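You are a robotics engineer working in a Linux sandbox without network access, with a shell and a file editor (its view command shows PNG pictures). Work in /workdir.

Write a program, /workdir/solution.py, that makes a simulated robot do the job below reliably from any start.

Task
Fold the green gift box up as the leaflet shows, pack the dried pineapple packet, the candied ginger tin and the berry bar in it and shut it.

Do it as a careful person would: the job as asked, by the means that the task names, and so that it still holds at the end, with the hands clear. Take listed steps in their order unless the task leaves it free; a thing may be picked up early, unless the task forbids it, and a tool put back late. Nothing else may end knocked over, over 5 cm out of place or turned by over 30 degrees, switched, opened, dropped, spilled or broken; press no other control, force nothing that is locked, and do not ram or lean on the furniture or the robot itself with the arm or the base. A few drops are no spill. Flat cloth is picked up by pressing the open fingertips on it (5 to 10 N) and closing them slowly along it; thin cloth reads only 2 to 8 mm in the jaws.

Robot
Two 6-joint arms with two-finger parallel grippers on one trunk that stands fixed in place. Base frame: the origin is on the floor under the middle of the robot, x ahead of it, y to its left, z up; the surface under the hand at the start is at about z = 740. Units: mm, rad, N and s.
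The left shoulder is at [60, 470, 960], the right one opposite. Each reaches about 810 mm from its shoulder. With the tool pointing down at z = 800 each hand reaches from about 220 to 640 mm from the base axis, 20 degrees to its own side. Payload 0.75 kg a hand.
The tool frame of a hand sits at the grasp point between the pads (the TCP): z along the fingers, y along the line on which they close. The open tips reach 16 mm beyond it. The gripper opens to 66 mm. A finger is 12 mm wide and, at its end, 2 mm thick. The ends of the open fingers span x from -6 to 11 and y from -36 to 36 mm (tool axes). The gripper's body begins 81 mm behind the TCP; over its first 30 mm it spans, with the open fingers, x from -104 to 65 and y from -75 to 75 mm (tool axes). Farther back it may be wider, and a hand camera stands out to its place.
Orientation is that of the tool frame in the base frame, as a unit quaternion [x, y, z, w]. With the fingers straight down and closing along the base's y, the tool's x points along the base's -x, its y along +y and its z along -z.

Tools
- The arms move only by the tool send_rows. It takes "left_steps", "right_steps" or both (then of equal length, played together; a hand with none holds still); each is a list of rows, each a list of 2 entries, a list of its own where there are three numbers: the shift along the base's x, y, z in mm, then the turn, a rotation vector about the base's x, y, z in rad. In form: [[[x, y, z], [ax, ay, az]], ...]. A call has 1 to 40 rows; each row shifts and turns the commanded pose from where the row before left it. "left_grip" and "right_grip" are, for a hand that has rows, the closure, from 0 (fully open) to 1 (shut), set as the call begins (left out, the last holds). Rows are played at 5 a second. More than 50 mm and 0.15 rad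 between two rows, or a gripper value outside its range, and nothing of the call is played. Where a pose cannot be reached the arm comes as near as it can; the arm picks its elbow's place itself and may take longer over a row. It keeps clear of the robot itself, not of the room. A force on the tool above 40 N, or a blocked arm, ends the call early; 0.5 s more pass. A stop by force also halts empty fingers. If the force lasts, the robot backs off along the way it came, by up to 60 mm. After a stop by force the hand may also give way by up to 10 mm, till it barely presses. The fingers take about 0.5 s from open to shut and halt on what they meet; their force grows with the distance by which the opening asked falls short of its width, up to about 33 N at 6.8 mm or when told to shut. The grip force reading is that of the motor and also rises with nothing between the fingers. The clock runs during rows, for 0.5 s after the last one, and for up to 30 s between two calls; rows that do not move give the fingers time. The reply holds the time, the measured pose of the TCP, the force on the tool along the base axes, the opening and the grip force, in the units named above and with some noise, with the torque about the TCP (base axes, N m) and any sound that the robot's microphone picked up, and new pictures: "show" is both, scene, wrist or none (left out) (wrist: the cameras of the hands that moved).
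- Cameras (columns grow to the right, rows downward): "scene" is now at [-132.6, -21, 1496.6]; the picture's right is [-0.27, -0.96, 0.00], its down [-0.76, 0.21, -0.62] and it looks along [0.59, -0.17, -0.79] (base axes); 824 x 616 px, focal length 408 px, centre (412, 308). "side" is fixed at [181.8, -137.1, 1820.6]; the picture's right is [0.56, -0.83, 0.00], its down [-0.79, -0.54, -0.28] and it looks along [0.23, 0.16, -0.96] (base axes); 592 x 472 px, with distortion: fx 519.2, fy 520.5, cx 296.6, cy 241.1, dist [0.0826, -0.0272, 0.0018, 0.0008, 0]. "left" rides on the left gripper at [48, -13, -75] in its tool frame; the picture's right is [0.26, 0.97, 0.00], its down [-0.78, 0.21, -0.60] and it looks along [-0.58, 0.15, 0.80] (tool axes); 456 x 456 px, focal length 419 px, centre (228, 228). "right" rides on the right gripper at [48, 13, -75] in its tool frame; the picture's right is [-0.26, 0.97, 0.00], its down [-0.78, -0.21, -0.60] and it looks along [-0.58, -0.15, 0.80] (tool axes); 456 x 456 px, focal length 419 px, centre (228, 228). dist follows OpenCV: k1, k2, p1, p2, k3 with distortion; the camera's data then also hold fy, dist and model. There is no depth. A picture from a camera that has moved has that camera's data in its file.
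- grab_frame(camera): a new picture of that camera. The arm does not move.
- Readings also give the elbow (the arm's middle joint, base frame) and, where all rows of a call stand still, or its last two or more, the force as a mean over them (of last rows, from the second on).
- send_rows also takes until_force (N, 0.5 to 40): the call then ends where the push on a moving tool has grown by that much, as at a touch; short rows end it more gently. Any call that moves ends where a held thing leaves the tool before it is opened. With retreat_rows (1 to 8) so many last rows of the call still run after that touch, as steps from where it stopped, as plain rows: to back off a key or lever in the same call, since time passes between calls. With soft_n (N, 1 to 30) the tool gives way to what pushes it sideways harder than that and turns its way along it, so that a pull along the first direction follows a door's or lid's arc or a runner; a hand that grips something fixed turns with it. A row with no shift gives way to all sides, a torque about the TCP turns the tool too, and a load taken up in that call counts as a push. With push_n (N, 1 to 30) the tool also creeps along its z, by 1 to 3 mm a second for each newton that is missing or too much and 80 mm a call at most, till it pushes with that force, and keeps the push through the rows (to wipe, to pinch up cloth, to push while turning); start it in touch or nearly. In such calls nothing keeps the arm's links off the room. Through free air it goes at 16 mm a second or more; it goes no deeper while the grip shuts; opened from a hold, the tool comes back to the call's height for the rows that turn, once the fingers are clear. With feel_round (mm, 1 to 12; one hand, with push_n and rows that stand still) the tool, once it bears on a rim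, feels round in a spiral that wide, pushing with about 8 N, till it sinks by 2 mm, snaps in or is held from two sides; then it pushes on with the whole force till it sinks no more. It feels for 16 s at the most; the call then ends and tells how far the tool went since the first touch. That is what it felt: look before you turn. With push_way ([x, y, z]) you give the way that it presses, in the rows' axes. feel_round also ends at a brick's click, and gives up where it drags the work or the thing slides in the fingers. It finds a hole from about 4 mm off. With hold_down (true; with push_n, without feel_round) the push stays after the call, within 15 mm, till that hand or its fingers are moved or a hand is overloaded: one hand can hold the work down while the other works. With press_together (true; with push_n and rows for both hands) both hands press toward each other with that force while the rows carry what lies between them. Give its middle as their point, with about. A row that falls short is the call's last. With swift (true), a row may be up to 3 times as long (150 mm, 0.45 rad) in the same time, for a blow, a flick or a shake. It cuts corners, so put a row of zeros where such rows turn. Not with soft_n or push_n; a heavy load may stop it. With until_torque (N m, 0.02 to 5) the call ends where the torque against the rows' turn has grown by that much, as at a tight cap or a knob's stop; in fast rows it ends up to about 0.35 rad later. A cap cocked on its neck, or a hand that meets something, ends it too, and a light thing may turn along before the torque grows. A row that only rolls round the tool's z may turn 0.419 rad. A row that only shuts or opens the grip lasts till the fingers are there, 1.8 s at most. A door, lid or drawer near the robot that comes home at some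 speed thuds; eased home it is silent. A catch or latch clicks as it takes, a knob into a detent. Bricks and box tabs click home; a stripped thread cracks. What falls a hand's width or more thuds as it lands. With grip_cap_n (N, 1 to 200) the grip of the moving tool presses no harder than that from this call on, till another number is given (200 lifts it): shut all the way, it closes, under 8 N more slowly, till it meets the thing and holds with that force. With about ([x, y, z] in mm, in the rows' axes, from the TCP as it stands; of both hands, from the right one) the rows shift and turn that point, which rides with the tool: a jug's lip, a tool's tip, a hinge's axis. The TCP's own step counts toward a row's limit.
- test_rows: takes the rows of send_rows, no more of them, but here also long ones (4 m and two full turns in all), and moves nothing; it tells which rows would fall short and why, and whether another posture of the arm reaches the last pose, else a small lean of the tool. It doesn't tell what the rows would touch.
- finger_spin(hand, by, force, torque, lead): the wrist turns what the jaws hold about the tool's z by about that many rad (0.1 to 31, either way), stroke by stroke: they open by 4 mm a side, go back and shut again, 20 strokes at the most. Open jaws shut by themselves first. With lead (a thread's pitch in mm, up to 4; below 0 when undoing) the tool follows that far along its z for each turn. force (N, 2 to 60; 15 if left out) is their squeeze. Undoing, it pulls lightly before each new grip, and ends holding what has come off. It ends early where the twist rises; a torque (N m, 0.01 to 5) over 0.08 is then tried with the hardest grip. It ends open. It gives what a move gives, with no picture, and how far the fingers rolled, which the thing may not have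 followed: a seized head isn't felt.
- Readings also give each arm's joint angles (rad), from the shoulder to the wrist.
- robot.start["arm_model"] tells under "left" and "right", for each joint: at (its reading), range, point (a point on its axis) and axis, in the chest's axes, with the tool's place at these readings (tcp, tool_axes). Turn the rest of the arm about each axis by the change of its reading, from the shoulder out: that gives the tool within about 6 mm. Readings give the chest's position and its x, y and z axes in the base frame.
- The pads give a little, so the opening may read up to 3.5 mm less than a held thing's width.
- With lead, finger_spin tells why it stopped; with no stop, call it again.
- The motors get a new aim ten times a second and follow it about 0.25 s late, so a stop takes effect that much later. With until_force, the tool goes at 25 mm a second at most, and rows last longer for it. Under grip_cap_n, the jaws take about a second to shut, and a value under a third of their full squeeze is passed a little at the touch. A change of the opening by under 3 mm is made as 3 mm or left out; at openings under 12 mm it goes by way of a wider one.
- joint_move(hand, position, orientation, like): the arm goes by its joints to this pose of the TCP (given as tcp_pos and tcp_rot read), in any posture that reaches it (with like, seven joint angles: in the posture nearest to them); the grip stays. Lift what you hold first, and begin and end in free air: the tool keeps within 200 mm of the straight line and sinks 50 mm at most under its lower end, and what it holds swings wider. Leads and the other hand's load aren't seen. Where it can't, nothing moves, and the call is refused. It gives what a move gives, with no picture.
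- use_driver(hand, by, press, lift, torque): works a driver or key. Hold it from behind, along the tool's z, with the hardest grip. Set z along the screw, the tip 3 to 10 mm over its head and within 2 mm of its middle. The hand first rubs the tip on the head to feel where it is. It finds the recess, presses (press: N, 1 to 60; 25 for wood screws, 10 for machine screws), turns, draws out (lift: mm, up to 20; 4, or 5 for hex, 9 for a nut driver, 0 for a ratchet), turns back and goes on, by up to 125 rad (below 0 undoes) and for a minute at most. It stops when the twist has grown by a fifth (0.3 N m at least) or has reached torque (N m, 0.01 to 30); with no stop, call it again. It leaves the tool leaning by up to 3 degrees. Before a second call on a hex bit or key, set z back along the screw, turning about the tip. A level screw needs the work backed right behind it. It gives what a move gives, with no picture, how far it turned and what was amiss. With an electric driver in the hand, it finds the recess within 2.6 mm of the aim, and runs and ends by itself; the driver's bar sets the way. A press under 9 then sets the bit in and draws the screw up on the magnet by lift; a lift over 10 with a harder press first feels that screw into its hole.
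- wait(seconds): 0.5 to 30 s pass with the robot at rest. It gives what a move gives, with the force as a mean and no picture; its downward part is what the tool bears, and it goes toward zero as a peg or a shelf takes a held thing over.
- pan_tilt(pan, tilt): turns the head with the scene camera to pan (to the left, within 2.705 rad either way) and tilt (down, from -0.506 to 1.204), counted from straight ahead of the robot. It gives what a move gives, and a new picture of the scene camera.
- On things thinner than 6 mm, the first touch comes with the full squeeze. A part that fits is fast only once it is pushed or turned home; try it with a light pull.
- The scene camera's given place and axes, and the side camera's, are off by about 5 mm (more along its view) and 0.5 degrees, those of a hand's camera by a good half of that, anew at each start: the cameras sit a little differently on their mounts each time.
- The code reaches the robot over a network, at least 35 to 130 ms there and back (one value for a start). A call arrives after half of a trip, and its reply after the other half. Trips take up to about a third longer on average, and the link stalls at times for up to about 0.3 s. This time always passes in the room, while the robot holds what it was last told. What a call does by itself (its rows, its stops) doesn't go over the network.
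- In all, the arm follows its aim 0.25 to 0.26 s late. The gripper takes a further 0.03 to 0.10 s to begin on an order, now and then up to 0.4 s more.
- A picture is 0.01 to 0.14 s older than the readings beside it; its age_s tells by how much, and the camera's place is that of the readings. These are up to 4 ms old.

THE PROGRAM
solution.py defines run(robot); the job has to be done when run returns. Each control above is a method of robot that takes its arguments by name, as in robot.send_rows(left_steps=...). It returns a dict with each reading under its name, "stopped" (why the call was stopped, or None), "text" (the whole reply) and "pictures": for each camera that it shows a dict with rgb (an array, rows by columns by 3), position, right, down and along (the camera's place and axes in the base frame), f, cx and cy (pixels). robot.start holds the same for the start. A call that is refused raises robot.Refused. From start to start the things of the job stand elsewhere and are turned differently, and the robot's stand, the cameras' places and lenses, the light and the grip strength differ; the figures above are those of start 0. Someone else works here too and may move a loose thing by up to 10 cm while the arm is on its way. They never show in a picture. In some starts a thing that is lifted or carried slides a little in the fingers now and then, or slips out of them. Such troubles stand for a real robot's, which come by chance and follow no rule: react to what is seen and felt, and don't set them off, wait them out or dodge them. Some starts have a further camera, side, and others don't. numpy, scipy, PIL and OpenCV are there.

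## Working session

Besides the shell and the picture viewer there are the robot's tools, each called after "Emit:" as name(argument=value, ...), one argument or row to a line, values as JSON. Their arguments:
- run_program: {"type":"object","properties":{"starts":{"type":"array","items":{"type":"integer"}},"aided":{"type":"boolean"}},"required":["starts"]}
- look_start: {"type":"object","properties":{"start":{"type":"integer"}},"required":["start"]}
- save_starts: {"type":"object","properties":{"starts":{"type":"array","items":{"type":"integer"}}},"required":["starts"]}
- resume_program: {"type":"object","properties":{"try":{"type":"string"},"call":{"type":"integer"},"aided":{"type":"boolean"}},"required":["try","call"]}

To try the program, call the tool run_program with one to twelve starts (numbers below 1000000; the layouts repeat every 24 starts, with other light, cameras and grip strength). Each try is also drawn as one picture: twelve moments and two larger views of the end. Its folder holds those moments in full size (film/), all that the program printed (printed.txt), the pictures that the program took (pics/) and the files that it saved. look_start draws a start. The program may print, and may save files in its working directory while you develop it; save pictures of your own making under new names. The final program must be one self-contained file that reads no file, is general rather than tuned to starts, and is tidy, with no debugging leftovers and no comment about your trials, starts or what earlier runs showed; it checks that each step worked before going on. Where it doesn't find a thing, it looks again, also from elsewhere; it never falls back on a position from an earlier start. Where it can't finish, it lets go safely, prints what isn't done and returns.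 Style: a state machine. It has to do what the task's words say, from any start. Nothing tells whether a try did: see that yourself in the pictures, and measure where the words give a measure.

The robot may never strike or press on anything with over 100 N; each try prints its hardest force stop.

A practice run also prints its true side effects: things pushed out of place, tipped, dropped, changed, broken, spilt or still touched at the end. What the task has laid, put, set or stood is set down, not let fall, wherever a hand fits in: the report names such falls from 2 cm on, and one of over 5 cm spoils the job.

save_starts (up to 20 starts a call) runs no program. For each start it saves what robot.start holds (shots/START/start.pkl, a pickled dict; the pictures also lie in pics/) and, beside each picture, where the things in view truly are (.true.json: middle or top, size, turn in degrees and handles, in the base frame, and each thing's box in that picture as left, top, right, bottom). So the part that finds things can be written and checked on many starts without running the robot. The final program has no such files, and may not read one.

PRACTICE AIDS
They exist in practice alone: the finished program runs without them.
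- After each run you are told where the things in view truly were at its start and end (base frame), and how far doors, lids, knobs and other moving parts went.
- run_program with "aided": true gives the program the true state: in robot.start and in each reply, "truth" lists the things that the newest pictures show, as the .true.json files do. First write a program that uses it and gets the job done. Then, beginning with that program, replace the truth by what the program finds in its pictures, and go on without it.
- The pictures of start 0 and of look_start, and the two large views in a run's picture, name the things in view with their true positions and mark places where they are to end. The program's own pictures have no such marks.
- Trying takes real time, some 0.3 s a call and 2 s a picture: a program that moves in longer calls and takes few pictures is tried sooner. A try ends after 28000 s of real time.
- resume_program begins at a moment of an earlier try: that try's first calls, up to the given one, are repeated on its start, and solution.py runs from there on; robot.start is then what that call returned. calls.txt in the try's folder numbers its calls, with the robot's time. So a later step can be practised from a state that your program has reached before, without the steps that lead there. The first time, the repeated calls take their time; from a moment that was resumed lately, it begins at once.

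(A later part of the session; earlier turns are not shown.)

```bash
cd /workdir && cat src/47_fold.py
```

```text
# ---------------------------------------------------------------- folding the tray

WING = "right wing"
WING_PINCH = (114, 138, (-1, 0), 23, 1)


class Folder(Aligner):
    """The steps that turn the flat blank into an open tray."""

    def hold_lid(self, shapes, hands):
        self.hold_down(LEFT, [(-45, 150), (-55, 125), (-60, 80)], 14, shapes, hands)

    def scoop_wing(self, push=8.0, gap=30):
        """Lift the lid's wing off the table: one finger presses against its edge and takes it up by friction."""
        box, R = self.box.bent({WING: 0}), self.box.tool(0, 86, 90)
        inward = box.way(-1, 0)
        beside = R[:, 1] * np.sign(R[:, 1] @ inward) * gap / 2
        edge = box.point(119.2, 160, 0, WING)
        tip = np.r_[(edge + beside)[:2], TABLE + tip_drop(R, gap)]
        start = tip - 5 * inward
        self.hold_lid([self.box], self.swept(RIGHT, [(start, R), (start + box.way(-40, 0, 45), R)], gap))
        self.reach(RIGHT, start + 22 * UP, R, gap)
        self.slide(RIGHT, start + 3 * UP)
        self.settle(RIGHT, 1.5)
        self.stroke(RIGHT, [(start, R, -UP * force) for force in (0, 2, 4)])
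        tip[2] = self.arms[RIGHT].tip()[2]
        self.stroke(RIGHT, [(tip, R, inward * push * t - (4 + 3 * t) * UP) for t in np.linspace(0, 1, 5)], rest=2)
        steps = [(tip, R, inward * push - force * UP) for force in (5, 3, 1.5)]
        for angle in range(0, 58, 3):
            shape = box.bent({WING: angle})
            load = inward * np.interp(angle, (21, 57), (push, 3)) + min(angle / 15, 1) * shape.way(0, 0, 1, WING)
            steps.append((shape.point(119.2, 160, 0, WING) + tip - edge, R, load))
        self.stroke(RIGHT, steps)
        self.stroke(RIGHT, unloaded([(steps[-1][0] + 5 * UP, R), (steps[-1][0] + 22 * UP - 15 * inward, R)]))
        self.lift_off(LEFT)
        self.box = box.bent({WING: 30})

    def sweep(self, panel, x, y, R, face, upto, hold, gap=0):
        """Fold a flap that already stands off the table, pushing its free edge (x, y) with the side of the fingers.

        At the angle face the flap lies along that side; from there on the fingertips push behind it."""
        def pose(angle, off=0.0):
            flap = self.box.bent({panel: max(angle, face)})
            edge = self.box.bent({panel: angle}).point(x, y, 0, panel)
            tip = edge - flap.way(*(12 * vec(*PANELS[panel][2])), 2.5 + off, panel)
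            return np.r_[tip[:2], max(tip[2], TABLE + 3.5 + tip_drop(R, gap))], R

        def push(angle):
            return np.interp(angle, (upto - 20, upto), (2, 4)) * self.box.bent({panel: max(angle, face - 30)}).way(0, 0, 1, panel)

        first = self.box.angles[panel]
        angles = np.linspace(first, upto, 2 + int(abs(upto - first) / 9))
        hold(self.box.bending({panel: upto}), self.swept(RIGHT, [pose(angle) for angle in angles], gap))
        self.reach(RIGHT, *pose(first, 7), gap)
        self.stroke(RIGHT, [(*pose(first), ZERO)] + [(*pose(angle), push(angle)) for angle in angles])
        self.dwell()
        self.stroke(RIGHT, unloaded([pose(angle, 3) for angle in np.linspace(upto, upto / 2, 7)[1:]] + [pose(upto / 2, 14)]))
        self.lift_off(LEFT)
        self.box = self.box.bent({panel: 0.57 * upto})

    def raise_wing(self):
        self.sweep(WING, 119.2, 160, self.box.tool(0, 60, 90), 84, 112, self.hold_lid)

    def crease_front(self):
        """Hold the front wall down and lift all the rest by the wing, so that the wall stands off the table afterwards."""
        start = self.box.bent({"front": 0}, "front")
        up = start.bending({"front": 56, "lid": -39}, step=4)
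        self.hold_down(LEFT, [(-25, -66), (-50, -66), (-50, -74)], 15, up,
                       self.swept(RIGHT, [shape.pinch(WING, *WING_PINCH) for shape in up], 10))
        self.take(RIGHT, self.box.pinch(WING, *WING_PINCH), 36)
        self.follow(RIGHT, WING, WING_PINCH, up, 1.5 * UP)
        self.dwell(3)
        self.lift_off(LEFT, 12)
        self.slide(LEFT, self.now(LEFT)[0] + start.way(-20, -50, 50))
        self.follow(RIGHT, WING, WING_PINCH, up[-1].bending({"front": 0, "lid": 0, "back": 21}, step=4))
        self.leave(RIGHT, 40)
        self.box = self.box.bent({"front": 30, "back": 0})

    def raise_back(self):
        """Fold the back wall in by the wing; the lid bends back and stays level, out of the way.

        The jaws can start the lid's crease only through a nearly flat wing, so they turn it flat on the way."""
        keys = (35, -4, 50), (70, -8, 15), (100, -50, 15), (122, -97, 35), (157, -146, 50)
        up = self.box.bending(*[{"back": back, "lid": lid, WING: wing} for back, lid, wing in keys
                                if back > self.box.angles["back"] and lid < self.box.angles["lid"]])
        down = up[-1].bending({"back": 110, "lid": -103}, {"back": 92, "lid": -86, WING: 108}, step=9)
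        self.hold_down(LEFT, [(-25, -10), (-50, -20), (-65, -25)], 14, up,
                       self.swept(RIGHT, [shape.pinch(WING, *WING_PINCH) for shape in up], 10))
        self.take(RIGHT, self.box.pinch(WING, *WING_PINCH), 36)
        self.stroke(RIGHT, [(*shape.pinch(WING, *WING_PINCH), np.interp(shape.angles["back"], (0, 150), (1, 3))
                             * shape.way(0, 0, 1, "back")) for shape in up[1:]])
        self.dwell(12)
        self.follow(RIGHT, WING, WING_PINCH, down)
        self.leave(RIGHT, 40)
        self.lift_off(LEFT)
        self.box = self.box.bent({"back": 73, "lid": -78, WING: 58})

    def raise_front(self):
        """Fold the front wall in with both open fingers, the hand leaning toward the robot as far as there is room."""
        arm, behind = self.arms[RIGHT], self.box.point(0, -101, -12, "front")
        for elevation in (72, 76, 80, 88):
            q = arm.solve(*at_tip(behind, self.box.tool(-90, elevation)))
            if q is not None and arm.headroom(q) > 12:
                break
        self.sweep("front", 0, -101, self.box.tool(-90, elevation), 162 - elevation, 155, lambda shapes, hands:
                   self.hold_down(LEFT, [(-55, 24), (-75, 24), (-110, 20), (-160, 20)], 13, shapes, hands), 62)

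    def shift_by_front(self):
        """Slide the box by its front wall to where both hands can work on its sides."""
        shapes = self.box.sliding(self.stage("walls"))
        pinch = self.best_pinch(RIGHT, "front", [(x, -101, (a, 1), 16, flip) for x in (35, 55) for a in (0, -0.25)
                                                 for flip in (1, -1)], shapes)
        self.take(RIGHT, self.box.pinch("front", *pinch), 28)
        self.follow(RIGHT, "front", pinch, shapes)
        self.settle(RIGHT)
        self.leave(RIGHT)

    def fold_ear(self, name, wall):
        """Pinch an ear from above and twist it round its crease, well past square."""
        panel, g, end = f"{name} {wall} ear", SIGN[name], 1 if wall == "back" else -1
        upright = self.box.bent({wall: 90})
        inward = upright.bending({panel: 152})
        back = inward[-1].bending({panel: 94}, step=9)
        pinch = self.best_pinch(name, panel, [(118 * g, 90 * end, (-a * g, -end), 12, flip)
                                              for a in (0.17, 0.05) for flip in (1, -1)], inward + back)
        self.hold_down(OTHER[name], [(-160 * g, 0), (-115 * g, 0)], 10, [self.box],
                       self.swept(name, [shape.pinch(panel, *pinch) for shape in inward], 24))
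        self.take(name, self.box.pinch(panel, *pinch), 28)
        angle = self.box.angles[wall]
        self.follow(name, panel, pinch, inward, -UP)
        self.dwell()
        self.follow(name, panel, pinch, back, -UP)
        self.leave(name)
        self.lift_off(OTHER[name])
        self.box = self.box.bent({wall: angle, panel: 90})

    def crease_side(self, name):
        """Roll the box over on its side wall, so that the wall stands off the table afterwards."""
        g, outer = SIGN[name], name + " outer"
        up = self.box.bent({outer: 0}, outer).bending({outer: 50}, step=6)
        down = up[::-1] + up[0].bending({"front": 93}, step=2)
        pinch = self.best_pinch(name, "front", [(x * g, -101, (a * g, 1), 20, flip) for x in (35, 50) for a in (0.27, 0.1)
                                                for flip in (1, -1)], up + down)
        self.take(name, self.box.pinch("front", *pinch), 32)
        self.follow(name, "front", pinch, up, -2 * UP)
        self.dwell(3)
        self.follow(name, "front", pinch, down, -2 * UP)
        self.leave(name)
        self.box = self.box.bent({outer: 24})

    def astride(self, name, x, z, lean, gap):
        """Pose of jaws across a side wall, the inner finger's end at (x, z), the hand leaning outward."""
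        g = SIGN[name]
        R = rot(self.box.way(1, 0) * np.interp(lean, (7, 25), (20, 4)) * DEG) @ self.box.tool(90 - 90 * g, 90 - lean, 90 * g)
        return self.box.point(g * x, 0, z) + R[:, 1] * np.sign(R[:, 1] @ self.box.way(g, 0)) * gap / 2, R

    def roll_wall(self, name):
        """Push a side wall up and roll its inner wall over the ears, ending astride of both."""
        g, outer, top, inner = SIGN[name], name + " outer", name + " top", name + " inner"
        first, rolled = self.box.angles[outer], self.box.angles[top] + self.box.angles[inner] > 45
        gap = 44 if rolled else 32

        def behind(angle, off=0):
            """A flat wall is pushed by the inner finger at its far end; a rolled one by the outer finger, lower down."""
            if rolled:
                lean = np.interp(angle, (50, 90), (45, 25))
                x, z = vec(87.5 + off, 0) + rz(angle * DEG)[:2, 0] * 38 + gap * vec(-np.cos(lean * DEG), np.sin(lean * DEG))
                return self.astride(name, x, z, lean, gap)
            z = max(10, 104 * np.sin(angle * DEG) - np.interp(angle, (20, 90), (18, 27)))
            return self.astride(name, 85.2 + 104 * np.cos(angle * DEG) + off, z, np.interp(angle, (20, 90), (32, 25)), 0)

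        self.reach(name, *behind(first, 32 if rolled else 17), gap * rolled)
        self.stroke(name, unloaded([behind(first, 8)])
                    + [(*behind(angle), self.box.way(-1.5 * g, 0)) for angle in np.linspace(first, 90, 10)])
        if not rolled:
            steps = []
            for shape in self.box.bent({outer: 90, top: 0, inner: 0}).bending({top: 45, inner: 45}, step=8)[1:]:
                x, _, z = self.box.local(shape.point(g * 162, 0, -1, inner))
                steps.append((*self.astride(name, abs(x), z, 25, gap), 3 * shape.way(0, 0, 1, inner)))
            self.stroke(name, steps, gap)
        self.stroke(name, [(*self.astride(name, 91 - gap - 3 * t, 52 - 24 * t, 25 - 18 * t, gap), -3 * UP)
                           for t in np.linspace(0, 1, 6)])
        self.box = self.box.bent({outer: 90, top: 100, inner: 36})

    def squeeze_wall(self, name, lean):
        """Narrow the jaws on a rolled wall by steps, the outer finger staying where it is. The tabs snap along the floor."""
        for gap, z, own_lean in ((33, 24, 3), (25, 22, 0), (18, 20, lean), (12, 20, lean), (8, 21, lean), (8, 22, 0)):
            for _ in range(3):
                with contextlib.suppress(Stopped):
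                    self.stroke(name, [(*self.astride(name, 86.5 - gap, z, own_lean, gap), -2 * UP)], gap, rest=2)
                    break

    def lock_wall(self, name, clicks):
        """Wipe the inner wall down between the jaws, harder each time, until its tabs add to the clicks heard so far."""
        for squeeze, push in ((12, 15), (17, 20), (22, 25)):
            self.grip(name, 0, rest=6, grip_cap_n=squeeze)
            self.stroke(name, [(*self.astride(name, 79.5, z, 0, 7), -push * share * UP)
                               for z, share in ((22, 0.4), (21, 0.85), (18, 1), (15, 1), (13, 1))], rest=3)
            self.stroke(name, unloaded([(self.arms[name].tip(), self.now(name)[1])]))
            if self.clicks > clicks:
                return
            self.grip(name, 13, grip_cap_n=200)
            self.stroke(name, unloaded([self.astride(name, 74.5, z, 0, 13) for z in (18, 25)]))

    def fold_side(self, name):
        """Fold a side wall over its ears until it hangs inside; the other hand steadies the box."""
        other, g, clicks = OTHER[name], SIGN[name], self.clicks
        first, ear = self.box.angles[other + " outer"] < 60, other + " back ear"

        def lean_back(*angles):
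            self.follow(other, ear, pinch, [self.box.bent({"back": angle, ear: 90}) for angle in angles], -4 * UP)

        if first:
            pinch = self.best_pinch(other, ear, [(-108 * g, 96, (slant * g, -1), 16, -g) for slant in (-0.15, 0, 0.12, 0.25, 0.35)],
                                    [self.box.bent({"back": angle}) for angle in (self.box.angles["back"], 91)])
            self.take(other, self.box.pinch(ear, *pinch), 28)
            lean_back(81, 86, 86)
            self.roll_wall(name)
            lean_back(90.5, 90.5)
        else:
            self.hold_wall(other, 20, 0)
            self.roll_wall(name)
            self.leave(other, 50)
            self.park(other)
        self.squeeze_wall(name, 0 if first else -6)
        self.lock_wall(name, clicks)
        self.leave(name, 55, 24 if self.clicks > clicks else OPEN)
        if first:
            self.leave(other, 50)
        self.box = self.box.bent({name + " top": 88, name + " inner": 92})

    def press_side(self, name):
        """Press on a folded side wall until its tabs click into the floor."""
        g = SIGN[name]
        R = rot(self.box.way(1, 0) * 10 * DEG) @ self.box.tool(90 - 90 * g, 90, 0)
        tip = self.box.point(g * 82, 0, 51.5)
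        self.reach(name, tip + 15 * UP, R, 0)
        self.confirm_box()
        self.settle(name)
        self.stroke(name, [(tip, R, -UP * force) for force in (0, 4, 8, 12, 14)], rest=3)
        self.lift_off(name)

    def on_wall(self, box, name, lean, y):
        g = SIGN[name]
        return box.point(g * 82.6, y, 31), rot(box.way(1, 0) * lean * DEG) @ box.tool(90 - 90 * g, 90, 90 * g)

    def hold_wall(self, name, lean, y):
        """Pinch a finished side wall from above, the hand leaning toward the robot."""
        pose = self.on_wall(self.box, name, lean, y)
        self.take(name, pose, 38, 6.5)
        self.stroke(name, [(*pose, -4 * UP)])

    def shift_by_wall(self, stage):
        """Slide the finished tray by a side wall to the place for a stage."""
        shapes = self.box.sliding(self.stage(stage))
        lid = self.box.surface(("lid", "tuck", "left wing", "right wing"))
        for part in (shapes, shapes[:1 + len(shapes) // 2], shapes[:4]):
            for name, pinch in itertools.product((RIGHT, LEFT), ((15, -5), (0, -5), (30, -5), (-15, -5), (45, -18), (55, -28))):
                poses = [self.on_wall(shape, name, *pinch) for shape in part]
                goals = self.joints(name, [backed(poses[0], 38)] + poses + [backed(poses[-1], 45)])
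                if goals and min(min(self.arms[name].clearance(q, 24, lid)) for q in goals[:2]) > 4:
                    self.hold_wall(name, *pinch)
                    self.stroke(name, unloaded(poses))
                    self.box = part[-1]
                    self.settle(name)
                    return self.leave(name, 45)
        raise Failed("the box is out of reach")
```

```bash
cd /workdir && cat src/49_lid.py
```

```text
# ---------------------------------------------------------------- the lid

class Closer(Filler):
    """Folds the lid's flaps and shuts the box."""

    def raise_lid(self):
        """Swing the lid, which hangs out backward, upright with a finger behind it."""
        def behind(shape, off=0, x=60, force=0):
            angle = shape.angles["lid"]
            R = shape.tool(np.interp(angle, (-80, 0), (0, -5)), np.interp(angle, (-80, 0), (22, 28)))
            tip = shape.point(x, 170, -np.interp(angle, (-80, -40, 0), (19, 17, 8)) - off, "lid")
            return tip, R, force * shape.way(0, 0, 1, "lid")

        up = self.box.bending({"lid": 15}, step=8)
        down = up[-1].bending({"lid": -15}, step=8)
        self.hold_wall(LEFT, 45, 8)
        self.reach(RIGHT, *behind(up[0], 6, 100)[:2], 0)
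        self.stroke(RIGHT, [behind(up[0], 6, 80), behind(up[0], 6)] + [behind(shape, force=1.5) for shape in up], rest=4)
        self.stroke(RIGHT, [behind(shape) for shape in down] + [behind(down[-1], 5, x) for x in (80, 105)])
        self.box = self.box.bent({"lid": -11})
        self.leave(LEFT, 45)

    def bend_flap(self, name, panel, pinches, there, back):
        """Pinch a flap of the lid, take it through the keys there, let its crease set, and come back through the others."""
        there = self.box.bending(*there)
        back = there[-1].bending(*back)
        holder = self.swept(OTHER[name], [self.on_wall(self.box, OTHER[name], 45, 8)], 8)
        pinch = self.best_pinch(name, panel, pinches, there + back, holder)
        self.hold_wall(OTHER[name], 45, 8)
        self.take(name, self.box.pinch(panel, *pinch), 30, gap=28)
        self.follow(name, panel, pinch, there)
        self.dwell(4)
        self.follow(name, panel, pinch, back)
        self.leave(name, 36)
        self.leave(OTHER[name], 45)

    def fold_wing(self, name):
        g, wing = SIGN[name], name + " wing"
        pinches = [(107.5 * g, 170, (-g * np.cos(pitch * DEG), -np.sin(pitch * DEG)), 0, flip)
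                   for pitch in (60, 70, 80, 90) for flip in (1, -1)]
        self.bend_flap(name, wing, pinches, [{"lid": 0}, {wing: 158}], [{wing: 92}])
        self.box = self.box.bent({"lid": -11, wing: 86})

    def fold_tuck(self):
        """Crease the tuck. Where it leans away from the robot, the jaws stand it upright as they shut on it."""
        lid, tuck = self.box.angles["lid"], self.box.angles["tuck"]
        lean = max(0, -lid - tuck)
        self.box = self.box.bent({"lid": lid - 0.35 * lean, "tuck": tuck + 1.35 * lean})
        pinches = [(-42, 245, (slant, -1), 18, flip) for slant in (0.2, 0.3, 0.4, 0.5) for flip in (1, -1)]
        self.bend_flap(LEFT, "tuck", pinches, [{"lid": -10, "tuck": 30}, {"lid": -72, "tuck": 125}],
                       [{"lid": -45, "tuck": 85}, {"lid": -15, "tuck": 70}])

    def hold_rim(self, force=15, gap=6):
        """Press on the outer edge of the right wall, where the hand is clear of the closing lid."""
        R = self.box.tool(0, 45, 90)
        tip, load = self.box.point(85.5, 5, 51) + R[:, 2] * gap / 2, force * self.box.way(-0.36, 0, -1)
        self.reach(RIGHT, *backed((tip, R), 22), gap)
        self.confirm_box()
        self.slide(RIGHT, backed((tip, R), 6)[0])
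        self.settle(RIGHT)
        self.stroke(RIGHT, [(tip, R, load * share) for share in (0, 0.3, 0.6, 1)], rest=2)

    def shut_lid(self, gap=38):
        """Bring the lid down with the tuck between the open fingers: one bends the tuck in, the other pushes the lid."""
        def finger_at(point, side, elevation):
            R = rot(self.box.way(1, 0) * (90 - elevation) * DEG) @ self.box.tool(180, 78, 192)
            return point - side * R[:, 1] * np.sign(R[:, 1] @ self.box.way(0, -1)) * gap / 2, R

        def on_tuck(shape, off=0):
            lid, tuck = shape.angles["lid"], shape.angles["tuck"]
            elevation = min(180 - lid - np.arcsin(26 * np.sin(tuck * DEG) / gap) / DEG, np.interp(lid, (-10, 40), (70, 90)))
            load = (np.interp(lid, (10, 50, 70), (0, 1.5, 2.5)) * shape.way(0, 0, 1, "lid")
                    + np.interp(tuck, (80, 115), (0, 1.5)) * shape.way(0, 0, 1, "tuck"))
            return *finger_at(shape.point(0, 226.7, -1 - off, "tuck"), 1, elevation), load

        def on_lid(lid):
            y, elevation, force = (np.interp(lid, (75, 77, 81, 94), values)
                                   for values in ((161, 165, 177, 177), (72, 77, 85, 88), (2.5, 2.5, 3, 7)))
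            shape = self.box.bent({"lid": lid})
            return *finger_at(shape.point(0, y, -1, "lid"), -1, elevation), force * shape.way(0, 0, 1, "lid")

        lid, tuck = self.box.angles["lid"], self.box.angles["tuck"]
        over = self.box.bending({"lid": max(lid, 25)}, {"lid": max(lid, 45), "tuck": tuck + 10}, {"lid": 50, "tuck": 95}, step=5)
        inside = [self.box.bent({"lid": lid, "tuck": tuck}) for lid, tuck in
                  ((52, 106), (54, 117), (57, 117), (61, 117), (66, 117), (70, 115))]
        self.hold_rim()
        self.reach(LEFT, *on_tuck(self.box, 16)[:2], gap)
        self.stroke(LEFT, unloaded([on_tuck(self.box, 8)[:2]]))
        self.settle(LEFT)
        self.stroke(LEFT, [on_tuck(self.box, 3)] + [on_tuck(shape) for shape in over])
        self.track(LEFT, [on_tuck(shape) for shape in inside] + [on_lid(lid) for lid in (73, 75, 77, 79, 81, 85)])
        self.stroke(LEFT, [on_lid(lid) for lid in (88, 91, 94)], rest=4)
        self.box = self.box.bent({"lid": 91, "tuck": 88})
        self.lift_off(LEFT, 50)
        self.leave(RIGHT, 30, 14)

    def press_lid(self):
        """Push home a lid whose flaps are inside already."""
        R = self.box.tool(180, 78, 192)
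        steps = [(shape.point(0, 180, -1, "lid"), R, 4 * shape.way(0, 0, 1, "lid"))
                 for shape in self.box.bending({"lid": 95}, step=4)]
        self.reach(LEFT, steps[0][0] + 25 * UP, R, 0)
        self.confirm_box()
        self.stroke(LEFT, steps, rest=4, until_force=20)
        self.box = self.box.bent({"lid": 91, "tuck": 88})
        self.lift_off(LEFT, 50)
```

```bash
cd /workdir && cat src/00_dev.py src/10_geom.py src/20_arm.py
```

```text
import pickle, sys, time, json
import numpy as np
np.set_printoptions(precision=2,suppress=True,linewidth=200)
_OUT=[None]
def trace(*a):
    if _OUT[0] is None: print(*a)
    else: print(*[round(float(x),2) if isinstance(x,(float,np.floating)) else x for x in a],file=_OUT[0],flush=True)
import collections
import contextlib
import functools
import itertools

import numpy as np
import cv2
from scipy.ndimage import map_coordinates
from scipy.optimize import least_squares
from scipy.spatial import ConvexHull, cKDTree
from scipy.spatial.distance import cdist
from scipy.spatial.transform import Rotation

DEG = np.pi / 180
TABLE = 740.0
HANDS = LEFT, RIGHT = "left", "right"
OTHER = {LEFT: RIGHT, RIGHT: LEFT}
SIGN = {LEFT: -1, RIGHT: 1}  # of the box's x on that side
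UP = np.array([0.0, 0.0, 1.0])
ZERO = np.zeros(3)
DOWN = np.diag([-1.0, 1.0, -1.0])


class Failed(Exception):
    """A step of the job that cannot be completed."""


class Stopped(Failed):
    """A move that ended early."""


class HemmedIn(Failed):
    """A hand that finds no free way."""


# ---------------------------------------------------------------- geometry

def vec(*values):
    return np.array(values, float)


def unit(v):
    v = np.asarray(v, float)
    return v / np.linalg.norm(v)


def rot(v):
    return cv2.Rodrigues(np.asarray(v, float))[0]


def rotvec(R):
    return Rotation.from_matrix(R).as_rotvec()


def rx(a):
    c, s = np.cos(a), np.sin(a)
    return np.array([[1, 0, 0], [0, c, -s], [0, s, c]])


def ry(a):
    c, s = np.cos(a), np.sin(a)
    return np.array([[c, 0, s], [0, 1, 0], [-s, 0, c]])


def rz(a):
    c, s = np.cos(a), np.sin(a)
    return np.array([[c, -s, 0], [s, c, 0], [0, 0, 1]])


def wrap(a):
    return (a + np.pi) % (2 * np.pi) - np.pi


def tool_frame(along, closing):
    """Tool axes with the fingers along one direction and the jaws closing near another."""
    z = unit(along)
    y = unit(np.asarray(closing, float) - z * np.dot(closing, z))
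    return np.column_stack([np.cross(y, z), y, z])


# ---------------------------------------------------------------- the arms

SHOULDER = {"left": vec(60, 470, 960), "right": vec(60, -470, 960)}
JOINT_LOW = vec(-3.05, -1.81, 0.035, -3.05, -1.83, -3.05)
JOINT_HIGH = vec(3.05, 1.221, 3.10, 3.05, 2.199, 3.05)
UPPER_ARM, FOREARM, HAND_LENGTH = vec(59.55, 0, 300), 300.0, 199.7
JOINT_STIFFNESS = vec(65, 300, 200, 17, 100, 10) * 1000  # N mm / rad
TIP = vec(2.8, 0, 16.2)  # middle of the finger ends in the tool frame
OPEN = 66.0


def forward(hand, q, joints=False):
    """Nominal tool pose; with joints, also a point on each joint axis and the axes."""
    R0 = rz(q[0])
    R1 = R0 @ ry(q[1])
    R2 = R1 @ ry(q[2])
    R3 = R2 @ rz(q[3])
    R = R3 @ ry(q[4]) @ rz(q[5])
    shoulder = SHOULDER[hand]
    elbow = shoulder + R1 @ UPPER_ARM
    wrist = elbow + FOREARM * R2[:, 2]
    p = wrist + HAND_LENGTH * R[:, 2]
    if not joints:
        return p, R
    return (p, R, np.array([shoulder, shoulder, elbow, elbow, wrist, wrist]),
            np.array([[0, 0, 1], R0[:, 1], R0[:, 1], R2[:, 2], R3[:, 1], R[:, 2]]))


def inverse(hand, p, R):
    """Nominal joint angles with the elbow up, or None beyond the arm's reach."""
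    w = p - HAND_LENGTH * R[:, 2] - SHOULDER[hand]
    upper, crank = np.linalg.norm(UPPER_ARM), np.arctan2(UPPER_ARM[0], UPPER_ARM[2])
    c = (w @ w - upper ** 2 - FOREARM ** 2) / (2 * upper * FOREARM)
    if abs(c) > 1:
        return None
    bend = np.arccos(c)
    q0 = np.arctan2(w[1], w[0])
    q1 = np.arctan2(np.hypot(w[0], w[1]), w[2]) - np.arctan2(FOREARM * np.sin(bend), upper + FOREARM * c) - crank
    M = (rz(q0) @ ry(q1 + bend + crank)).T @ R
    return vec(q0, q1, bend + crank, np.arctan2(M[1, 2], M[0, 2]),
               np.arccos(np.clip(M[2, 2], -1, 1)), np.arctan2(M[2, 1], -M[2, 0]))


def jacobian(hand, q):
    p, _, points, axes = forward(hand, q, True)
    return np.cross(axes, p - points).T


def finger_corners(gap, side):
    """Corners of one wedge-shaped finger in the tool frame."""
    corners = [(x, y, 16.3) for x in (-2.2, 7.9) for y in (0.1, 1.75)]
    corners += [(x, y, -40) for x in (-20.7, 19.1) for y in (5.2, 26.8)]
    return (np.array(corners) + (0, gap / 2, 0)) * (1, side, 1)


def block_surface(low, high, step=10.0):
    """Points all over the faces of a block."""
    axes = [np.linspace(a, b, 2 + int((b - a) / step)) for a, b in zip(low, high)]
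    grid = np.stack(np.meshgrid(*axes), -1).reshape(-1, 3)
    return grid[((grid == low) | (grid == high)).any(1)]


# The hand as blocks in the tool frame: rail, motor, long bracket, camera. A finger is a wedge.
HAND_BLOCKS = np.array([[(-35, -75, -111), (25, 75, -81)], [(-28, -32, -215), (28, 32, -111)],
                        [(-104, -23, -128), (-35, 23, -81)], [(25, -30, -111), (65, 30, -78)]], float)
HAND_SURFACE = np.vstack([block_surface(*block) for block in HAND_BLOCKS])
FINGER_SURFACE = np.vstack([finger_corners(0, 1)[:4] * (1 - t) + finger_corners(0, 1)[4:] * t
                            for t in np.linspace(0, 1.7, 18)])
FINGER_FACES = np.unique(ConvexHull(FINGER_SURFACE).equations.round(3), axis=0)
FOREARM_RADIUS = 33.0


def at_tip(tip, R):
    """The tool pose that has the finger ends at this point."""
    return tip - R @ TIP, R


def tip_drop(R, gap):
    """How far the lowest corner of the fingers lies under the middle of their ends."""
    corners = np.vstack([finger_corners(gap, side)[:4] for side in (1, -1)]) - TIP
    return -(corners @ R[2]).min()


def picture_pose(picture):
    axes = np.column_stack([picture["right"], picture["down"], picture["along"]])
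    return np.array(picture["position"], float), Rotation.from_matrix(axes).as_matrix()


class Arm:
    """One arm: its calibration, its latest reading and the slack of its joints."""

    # joint zeros (rad), base shift (mm), base tilt (rad), camera shift (mm), camera turn (rad)
    ERROR_SIZE = np.r_[vec(2, 1, 1, 4, 1.5, 2) * DEG, 9, 9, 1.5, 0.4 * DEG, 0.4 * DEG, 3, 3, 3, [0.8 * DEG] * 3]

    def __init__(self, name, start):
        self.name = name
        self.side = 1 if name == "left" else -1
        self.error = np.zeros(17)
        self.read(start)
        p, R = forward(name, self.q)
        c, C = picture_pose(start["pictures"][name])
        self.camera_at, self.camera_axes = R.T @ (c - p), R.T @ C
        self.command = self.q.copy()   # joint angles of the commanded pose
        self.goal = self.q.copy()      # where that command is meant to bring the joints
        self.load = np.zeros(3)        # the force with which the fingertips are meant to push there
        self.strained = self.q.copy()  # the goal plus the give of the joints under that force
        self.way = np.ones(6)          # the way each joint last turned
        self.trim = np.zeros(6)
        self.carried = None            # points on what the jaws hold, in the tool frame

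    def read(self, reply):
        p = np.array(reply[self.name + "_tcp_pos"], float)
        q = inverse(self.name, p, Rotation.from_quat(reply[self.name + "_tcp_rot"]).as_matrix())
        if q is None:
            flip = np.where([1, 0, 0, 1, 0, 1], -self.side, 1)
            q = np.array(reply[self.name + "_joint angles"])[[0, 1, 3, 4, 5, 6]] * flip
        self.q = q
        self.gap = reply[self.name + "_finger_gap"]
        self.force = np.array(reply[self.name + "_ft_force"], float)

    def pose(self, q=None, error=None):
        """True pose of the tool at the given joint readings."""
        e = self.error if error is None else error
        p, R = forward(self.name, (self.q if q is None else q) + e[:6])
        tilt = rot((e[9], e[10], 0))
        return SHOULDER[self.name] + tilt @ (p - SHOULDER[self.name]) + e[6:9], tilt @ R

    def tip(self, q=None):
        p, R = self.pose(q)
        return p + R @ TIP

    def camera_in_tool(self, error=None):
        e = self.error if error is None else error
        return self.camera_at + e[11:14], self.camera_axes @ rot(e[14:17])

    def camera(self, picture, error=None):
        """True pose of the hand camera when it took the picture."""
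        c, C = picture_pose(picture)
        R = C @ self.camera_axes.T
        q = inverse(self.name, c - R @ self.camera_at, R)
        p, R = self.pose(q, error)
        at, axes = self.camera_in_tool(error)
        return p + R @ at, R @ axes

    def solve(self, p, R, margin=0.045):
        """Joint readings at which the tool truly has this pose, or None."""
        e = self.error
        tilt = rot((e[9], e[10], 0))
        q = inverse(self.name, SHOULDER[self.name] + tilt.T @ (p - e[6:9] - SHOULDER[self.name]), tilt.T @ R)
        if q is None:
            return None
        q = q - e[:6]
        upper = JOINT_HIGH - margin * vec(1, 0.2, 1, 1, 1, 1)
        if np.any(q < JOINT_LOW + margin) or np.any(q > upper) or q[2] < 0.5 or q[4] < 0.2:
            return None
        return q

    def forearm(self, q):
        _, _, points, _ = forward(self.name, q, True)
        return points[2] + self.error[6:9], points[4] + self.error[6:9]

    def surface(self, q=None, gap=None):
        """Points on the hand and forearm at q, or else at the goal."""
        q = self.goal if q is None else q
        p, R = self.pose(q)
        finger = FINGER_SURFACE + (0, (self.gap if gap is None else gap) / 2, 0)
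        elbow, wrist = self.forearm(q)
        across = tool_frame(wrist - elbow, (0.1, 0.1, 1))
        ring = FOREARM_RADIUS * np.array([across @ rz(a)[:, 0] for a in np.arange(12) * np.pi / 6])
        return np.vstack([np.vstack([HAND_SURFACE, finger, finger * (1, -1, 1)]) @ R.T + p]
                         + [elbow + (wrist - elbow) * t + ring for t in np.linspace(0, 1.1, 18)])

    def clearance(self, q, gap, points):
        """How far the hand with the forearm, and how far the fingers, stay from the points; exact up to 60 mm."""
        p, R = self.pose(q)
        local = (points - p) @ R
        local = np.vstack([local[(abs(local - (-20, 0, -100)) < (145, 135, 175)).all(1)], (0, 0, 77)])
        body = np.maximum(np.maximum(HAND_BLOCKS[:, None, 0] - local, local - HAND_BLOCKS[:, None, 1]), 0)
        elbow, wrist = self.forearm(q)
        high = np.vstack([points[points[:, 2] > min(elbow[2], wrist[2]) - FOREARM_RADIUS - 60], (0, 0, 0)])
        along = np.clip((high - elbow) @ (wrist - elbow) / FOREARM ** 2, 0, 1)
        forearm = np.linalg.norm(high - elbow - np.outer(along, wrist - elbow), axis=1).min() - FOREARM_RADIUS
        local[:, 1] = abs(local[:, 1]) - gap / 2
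        return (min(np.sqrt((body ** 2).sum(2).min()), forearm),
                (local @ FINGER_FACES[:, :3].T + FINGER_FACES[:, 3]).max(1).min())

    def headroom(self, q):
        """How far the hand's body stays from the table and from the robot's own platform."""
        p, R = self.pose(q)
        body = HAND_SURFACE @ R.T + p
        nominal = np.vstack([body, p + R @ TIP]) - self.error[6:9]
        beside = np.maximum(nominal[:, 0] - 165, nominal[:, 2] - 842) - 22 * np.r_[HAND_SURFACE[:, 0] < -60, 0]
        return min(body[:, 2].min() - TABLE, beside.min())

    def pushing(self, q, force):
        """Joint goal with which the fingertips, held at q, push with this force."""
        _, R, points, axes = forward(self.name, q, True)
        return q + np.cross(axes, points[4] + R @ (TIP + (0, 0, HAND_LENGTH)) - points) @ force / JOINT_STIFFNESS

    def slack(self, q):
        """Middle and half width of the band of commands that leave the joints at q."""
        _, R, points, axes = forward(self.name, q, True)
        masses = ((0.8, 0.3 * points[1] + 0.7 * points[2]), (0.73, 0.4 * points[2] + 0.6 * points[4]),
                  (0.77, points[4] + 108 * R[:, 2] - 17 * R[:, 0]))
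        shoulder, elbow = (abs(sum(m * np.cross(at - points[j], (0, 0, -0.00981)) @ axes[j]
                                   for m, at in masses[j - 1:])) for j in (1, 2))
        return (vec(0, -0.145 * shoulder, -0.14 * elbow, 0, 0, 0) * DEG,
                vec(0.08, 0.103 * shoulder, 0.11 * elbow, 0.14, 0.16, 0.12) * DEG)

    def aim(self, q, load=(0, 0, 0)):
        """The command that takes the joints from the last goal on to q, pushing with the load."""
        self.load = np.array(load, float)
        strained = self.pushing(q, self.load)
        moving = abs(strained - self.strained) > 0.02 * DEG
        self.way = np.where(moving, np.sign(strained - self.strained), self.way)
        self.goal, self.strained = q, np.where(moving, strained, self.strained)
        middle, half = self.slack(q)
        return strained + middle + self.trim + self.way * half

    def forget(self):
        """After a stop the command is the measured pose, as near as the last reading tells it."""
        self.command, self.goal, self.strained = self.q.copy(), self.q.copy(), self.q.copy()
        self.load = np.zeros(3)


class Mover:
    """Moves both arms along true poses and keeps their readings."""

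    def __init__(self, robot):
        self.robot = robot
        self.arms = {name: Arm(name, robot.start) for name in HANDS}
        self.reply = robot.start
        self.clicks = 0

    def note(self, reply):
        self.reply = reply
        self.clicks += "click" in reply["text"]
        for arm in self.arms.values():
            arm.read(reply)
        return reply

    def synchronise(self, name):
        """Give the arm an absolute command that keeps it where it is, so that rows start from a known one."""
        arm = self.arms[name]
        arm.forget()
        command = arm.aim(arm.q.copy())
        p, R = forward(name, command)
        try:
            self.note(self.robot.joint_move(hand=name, position=p.tolist(),
                                            orientation=Rotation.from_matrix(R).as_quat().tolist()))
            arm.command = command
        except self.robot.Refused:
            pass

    def line(self, name, poses, step=25.0, turn=0.1):
        """Joint goals along straight lines through the poses."""
        arm = self.arms[name]
        p0, R0 = arm.pose(arm.goal)
        goals = []
        for p, R in poses:
            w = rotvec(R @ R0.T)
            n = int(np.ceil(max(np.linalg.norm(p - p0) / step, np.linalg.norm(w) / turn, 1e-6)))
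            goals += [arm.solve(p0 + (p - p0) * t, rot(w * t) @ R0) for t in np.arange(1, n + 1) / n]
            p0, R0 = p, R
        if any(q is None for q in goals) or abs(np.diff([arm.goal] + goals, axis=0)).max() > 1:
            raise Failed(f"the {name} arm cannot follow a way to {np.round(poses[-1][0])}")
        return goals

    def play(self, goals, gaps=None, rest=1, loads=None, **options):
        """Run lists of joint goals, one per hand, side by side; loads lists the push at each goal."""
        count = max(len(g) for g in goals.values())
        commands = {}
        for name, own in goals.items():
            arm = self.arms[name]
            pushes = (loads or {}).get(name, [arm.load] * len(own))
            commands[name] = [arm.command] + [arm.aim(q, push) for q, push in zip(own, pushes)]
            commands[name] += [commands[name][-1]] * (count - len(own))
        self.send(commands, gaps, rest, **options)

    def send(self, commands, gaps=None, rest=1, pace=48.0, **options):
        """Turn lists of joint commands into rows no longer than pace, and send them."""
        rows = {name: [] for name in commands}
        poses = {name: [forward(name, q) for q in own] for name, own in commands.items()}
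        for k in range(1, len(next(iter(poses.values())))):
            moves = {name: (own[k][0] - own[k - 1][0], rotvec(own[k][1] @ own[k - 1][1].T))
                     for name, own in poses.items()}
            n = 1 + int(max(max(np.linalg.norm(d) / pace, np.linalg.norm(w) / 0.145) for d, w in moves.values()))
            for name, (d, w) in moves.items():
                rows[name] += [[(d / n).tolist(), (w / n).tolist()]] * n
        for name in rows:
            rows[name] += [[[0, 0, 0], [0, 0, 0]]] * rest
            self.arms[name].command = commands[name][-1]
        for first in range(0, len(next(iter(rows.values()))), 40):
            call = {name + "_steps": own[first:first + 40] for name, own in rows.items()}
            for name, gap in (gaps or {}).items():
                call[name + "_grip"] = float(np.clip(1 - gap / OPEN, 0, 1))
            try:
                reply = self.note(self.robot.send_rows(**call, **options))
                reason = reply["stopped"] or "out of reach" * ("out of reach" in reply["text"])
            except self.robot.Refused as refusal:
                reason = f"refused, {refusal}"
            if reason:
                for name in HANDS:
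                    self.synchronise(name)
                raise Stopped(f"a move fell short: {reason}")

    def go(self, name, *poses, gap=None, step=25.0, turn=0.1, **options):
        self.play({name: self.line(name, poses, step, turn)}, None if gap is None else {name: gap}, **options)

    def grip(self, name, gap, rest=4, **options):
        self.send({name: [self.arms[name].command]}, {name: gap}, rest, **options)

    def settle(self, name, tolerance=1.0):
        """In free air, trim the command until the fingertips truly are at the goal. A stretched arm is left be."""
        arm = self.arms[name]
        for allowed in tolerance * vec(1, 1.3, 1.7) + np.interp(arm.goal[2], (0.6, 0.9), (2, 0)):
            if np.linalg.norm(arm.tip() - arm.tip(arm.goal)) < allowed:
                break
            miss = arm.goal - arm.q
            miss[abs(miss) * np.maximum(np.linalg.norm(jacobian(name, arm.q), axis=0), 60) < 0.3] = 0
            way = np.where(miss == 0, arm.way, np.sign(miss))
            arm.trim += miss * np.where(way == arm.way, 0.9, 0.5)
            arm.way = way
            self.send({name: [arm.command, arm.aim(arm.goal)]}, rest=2)
```

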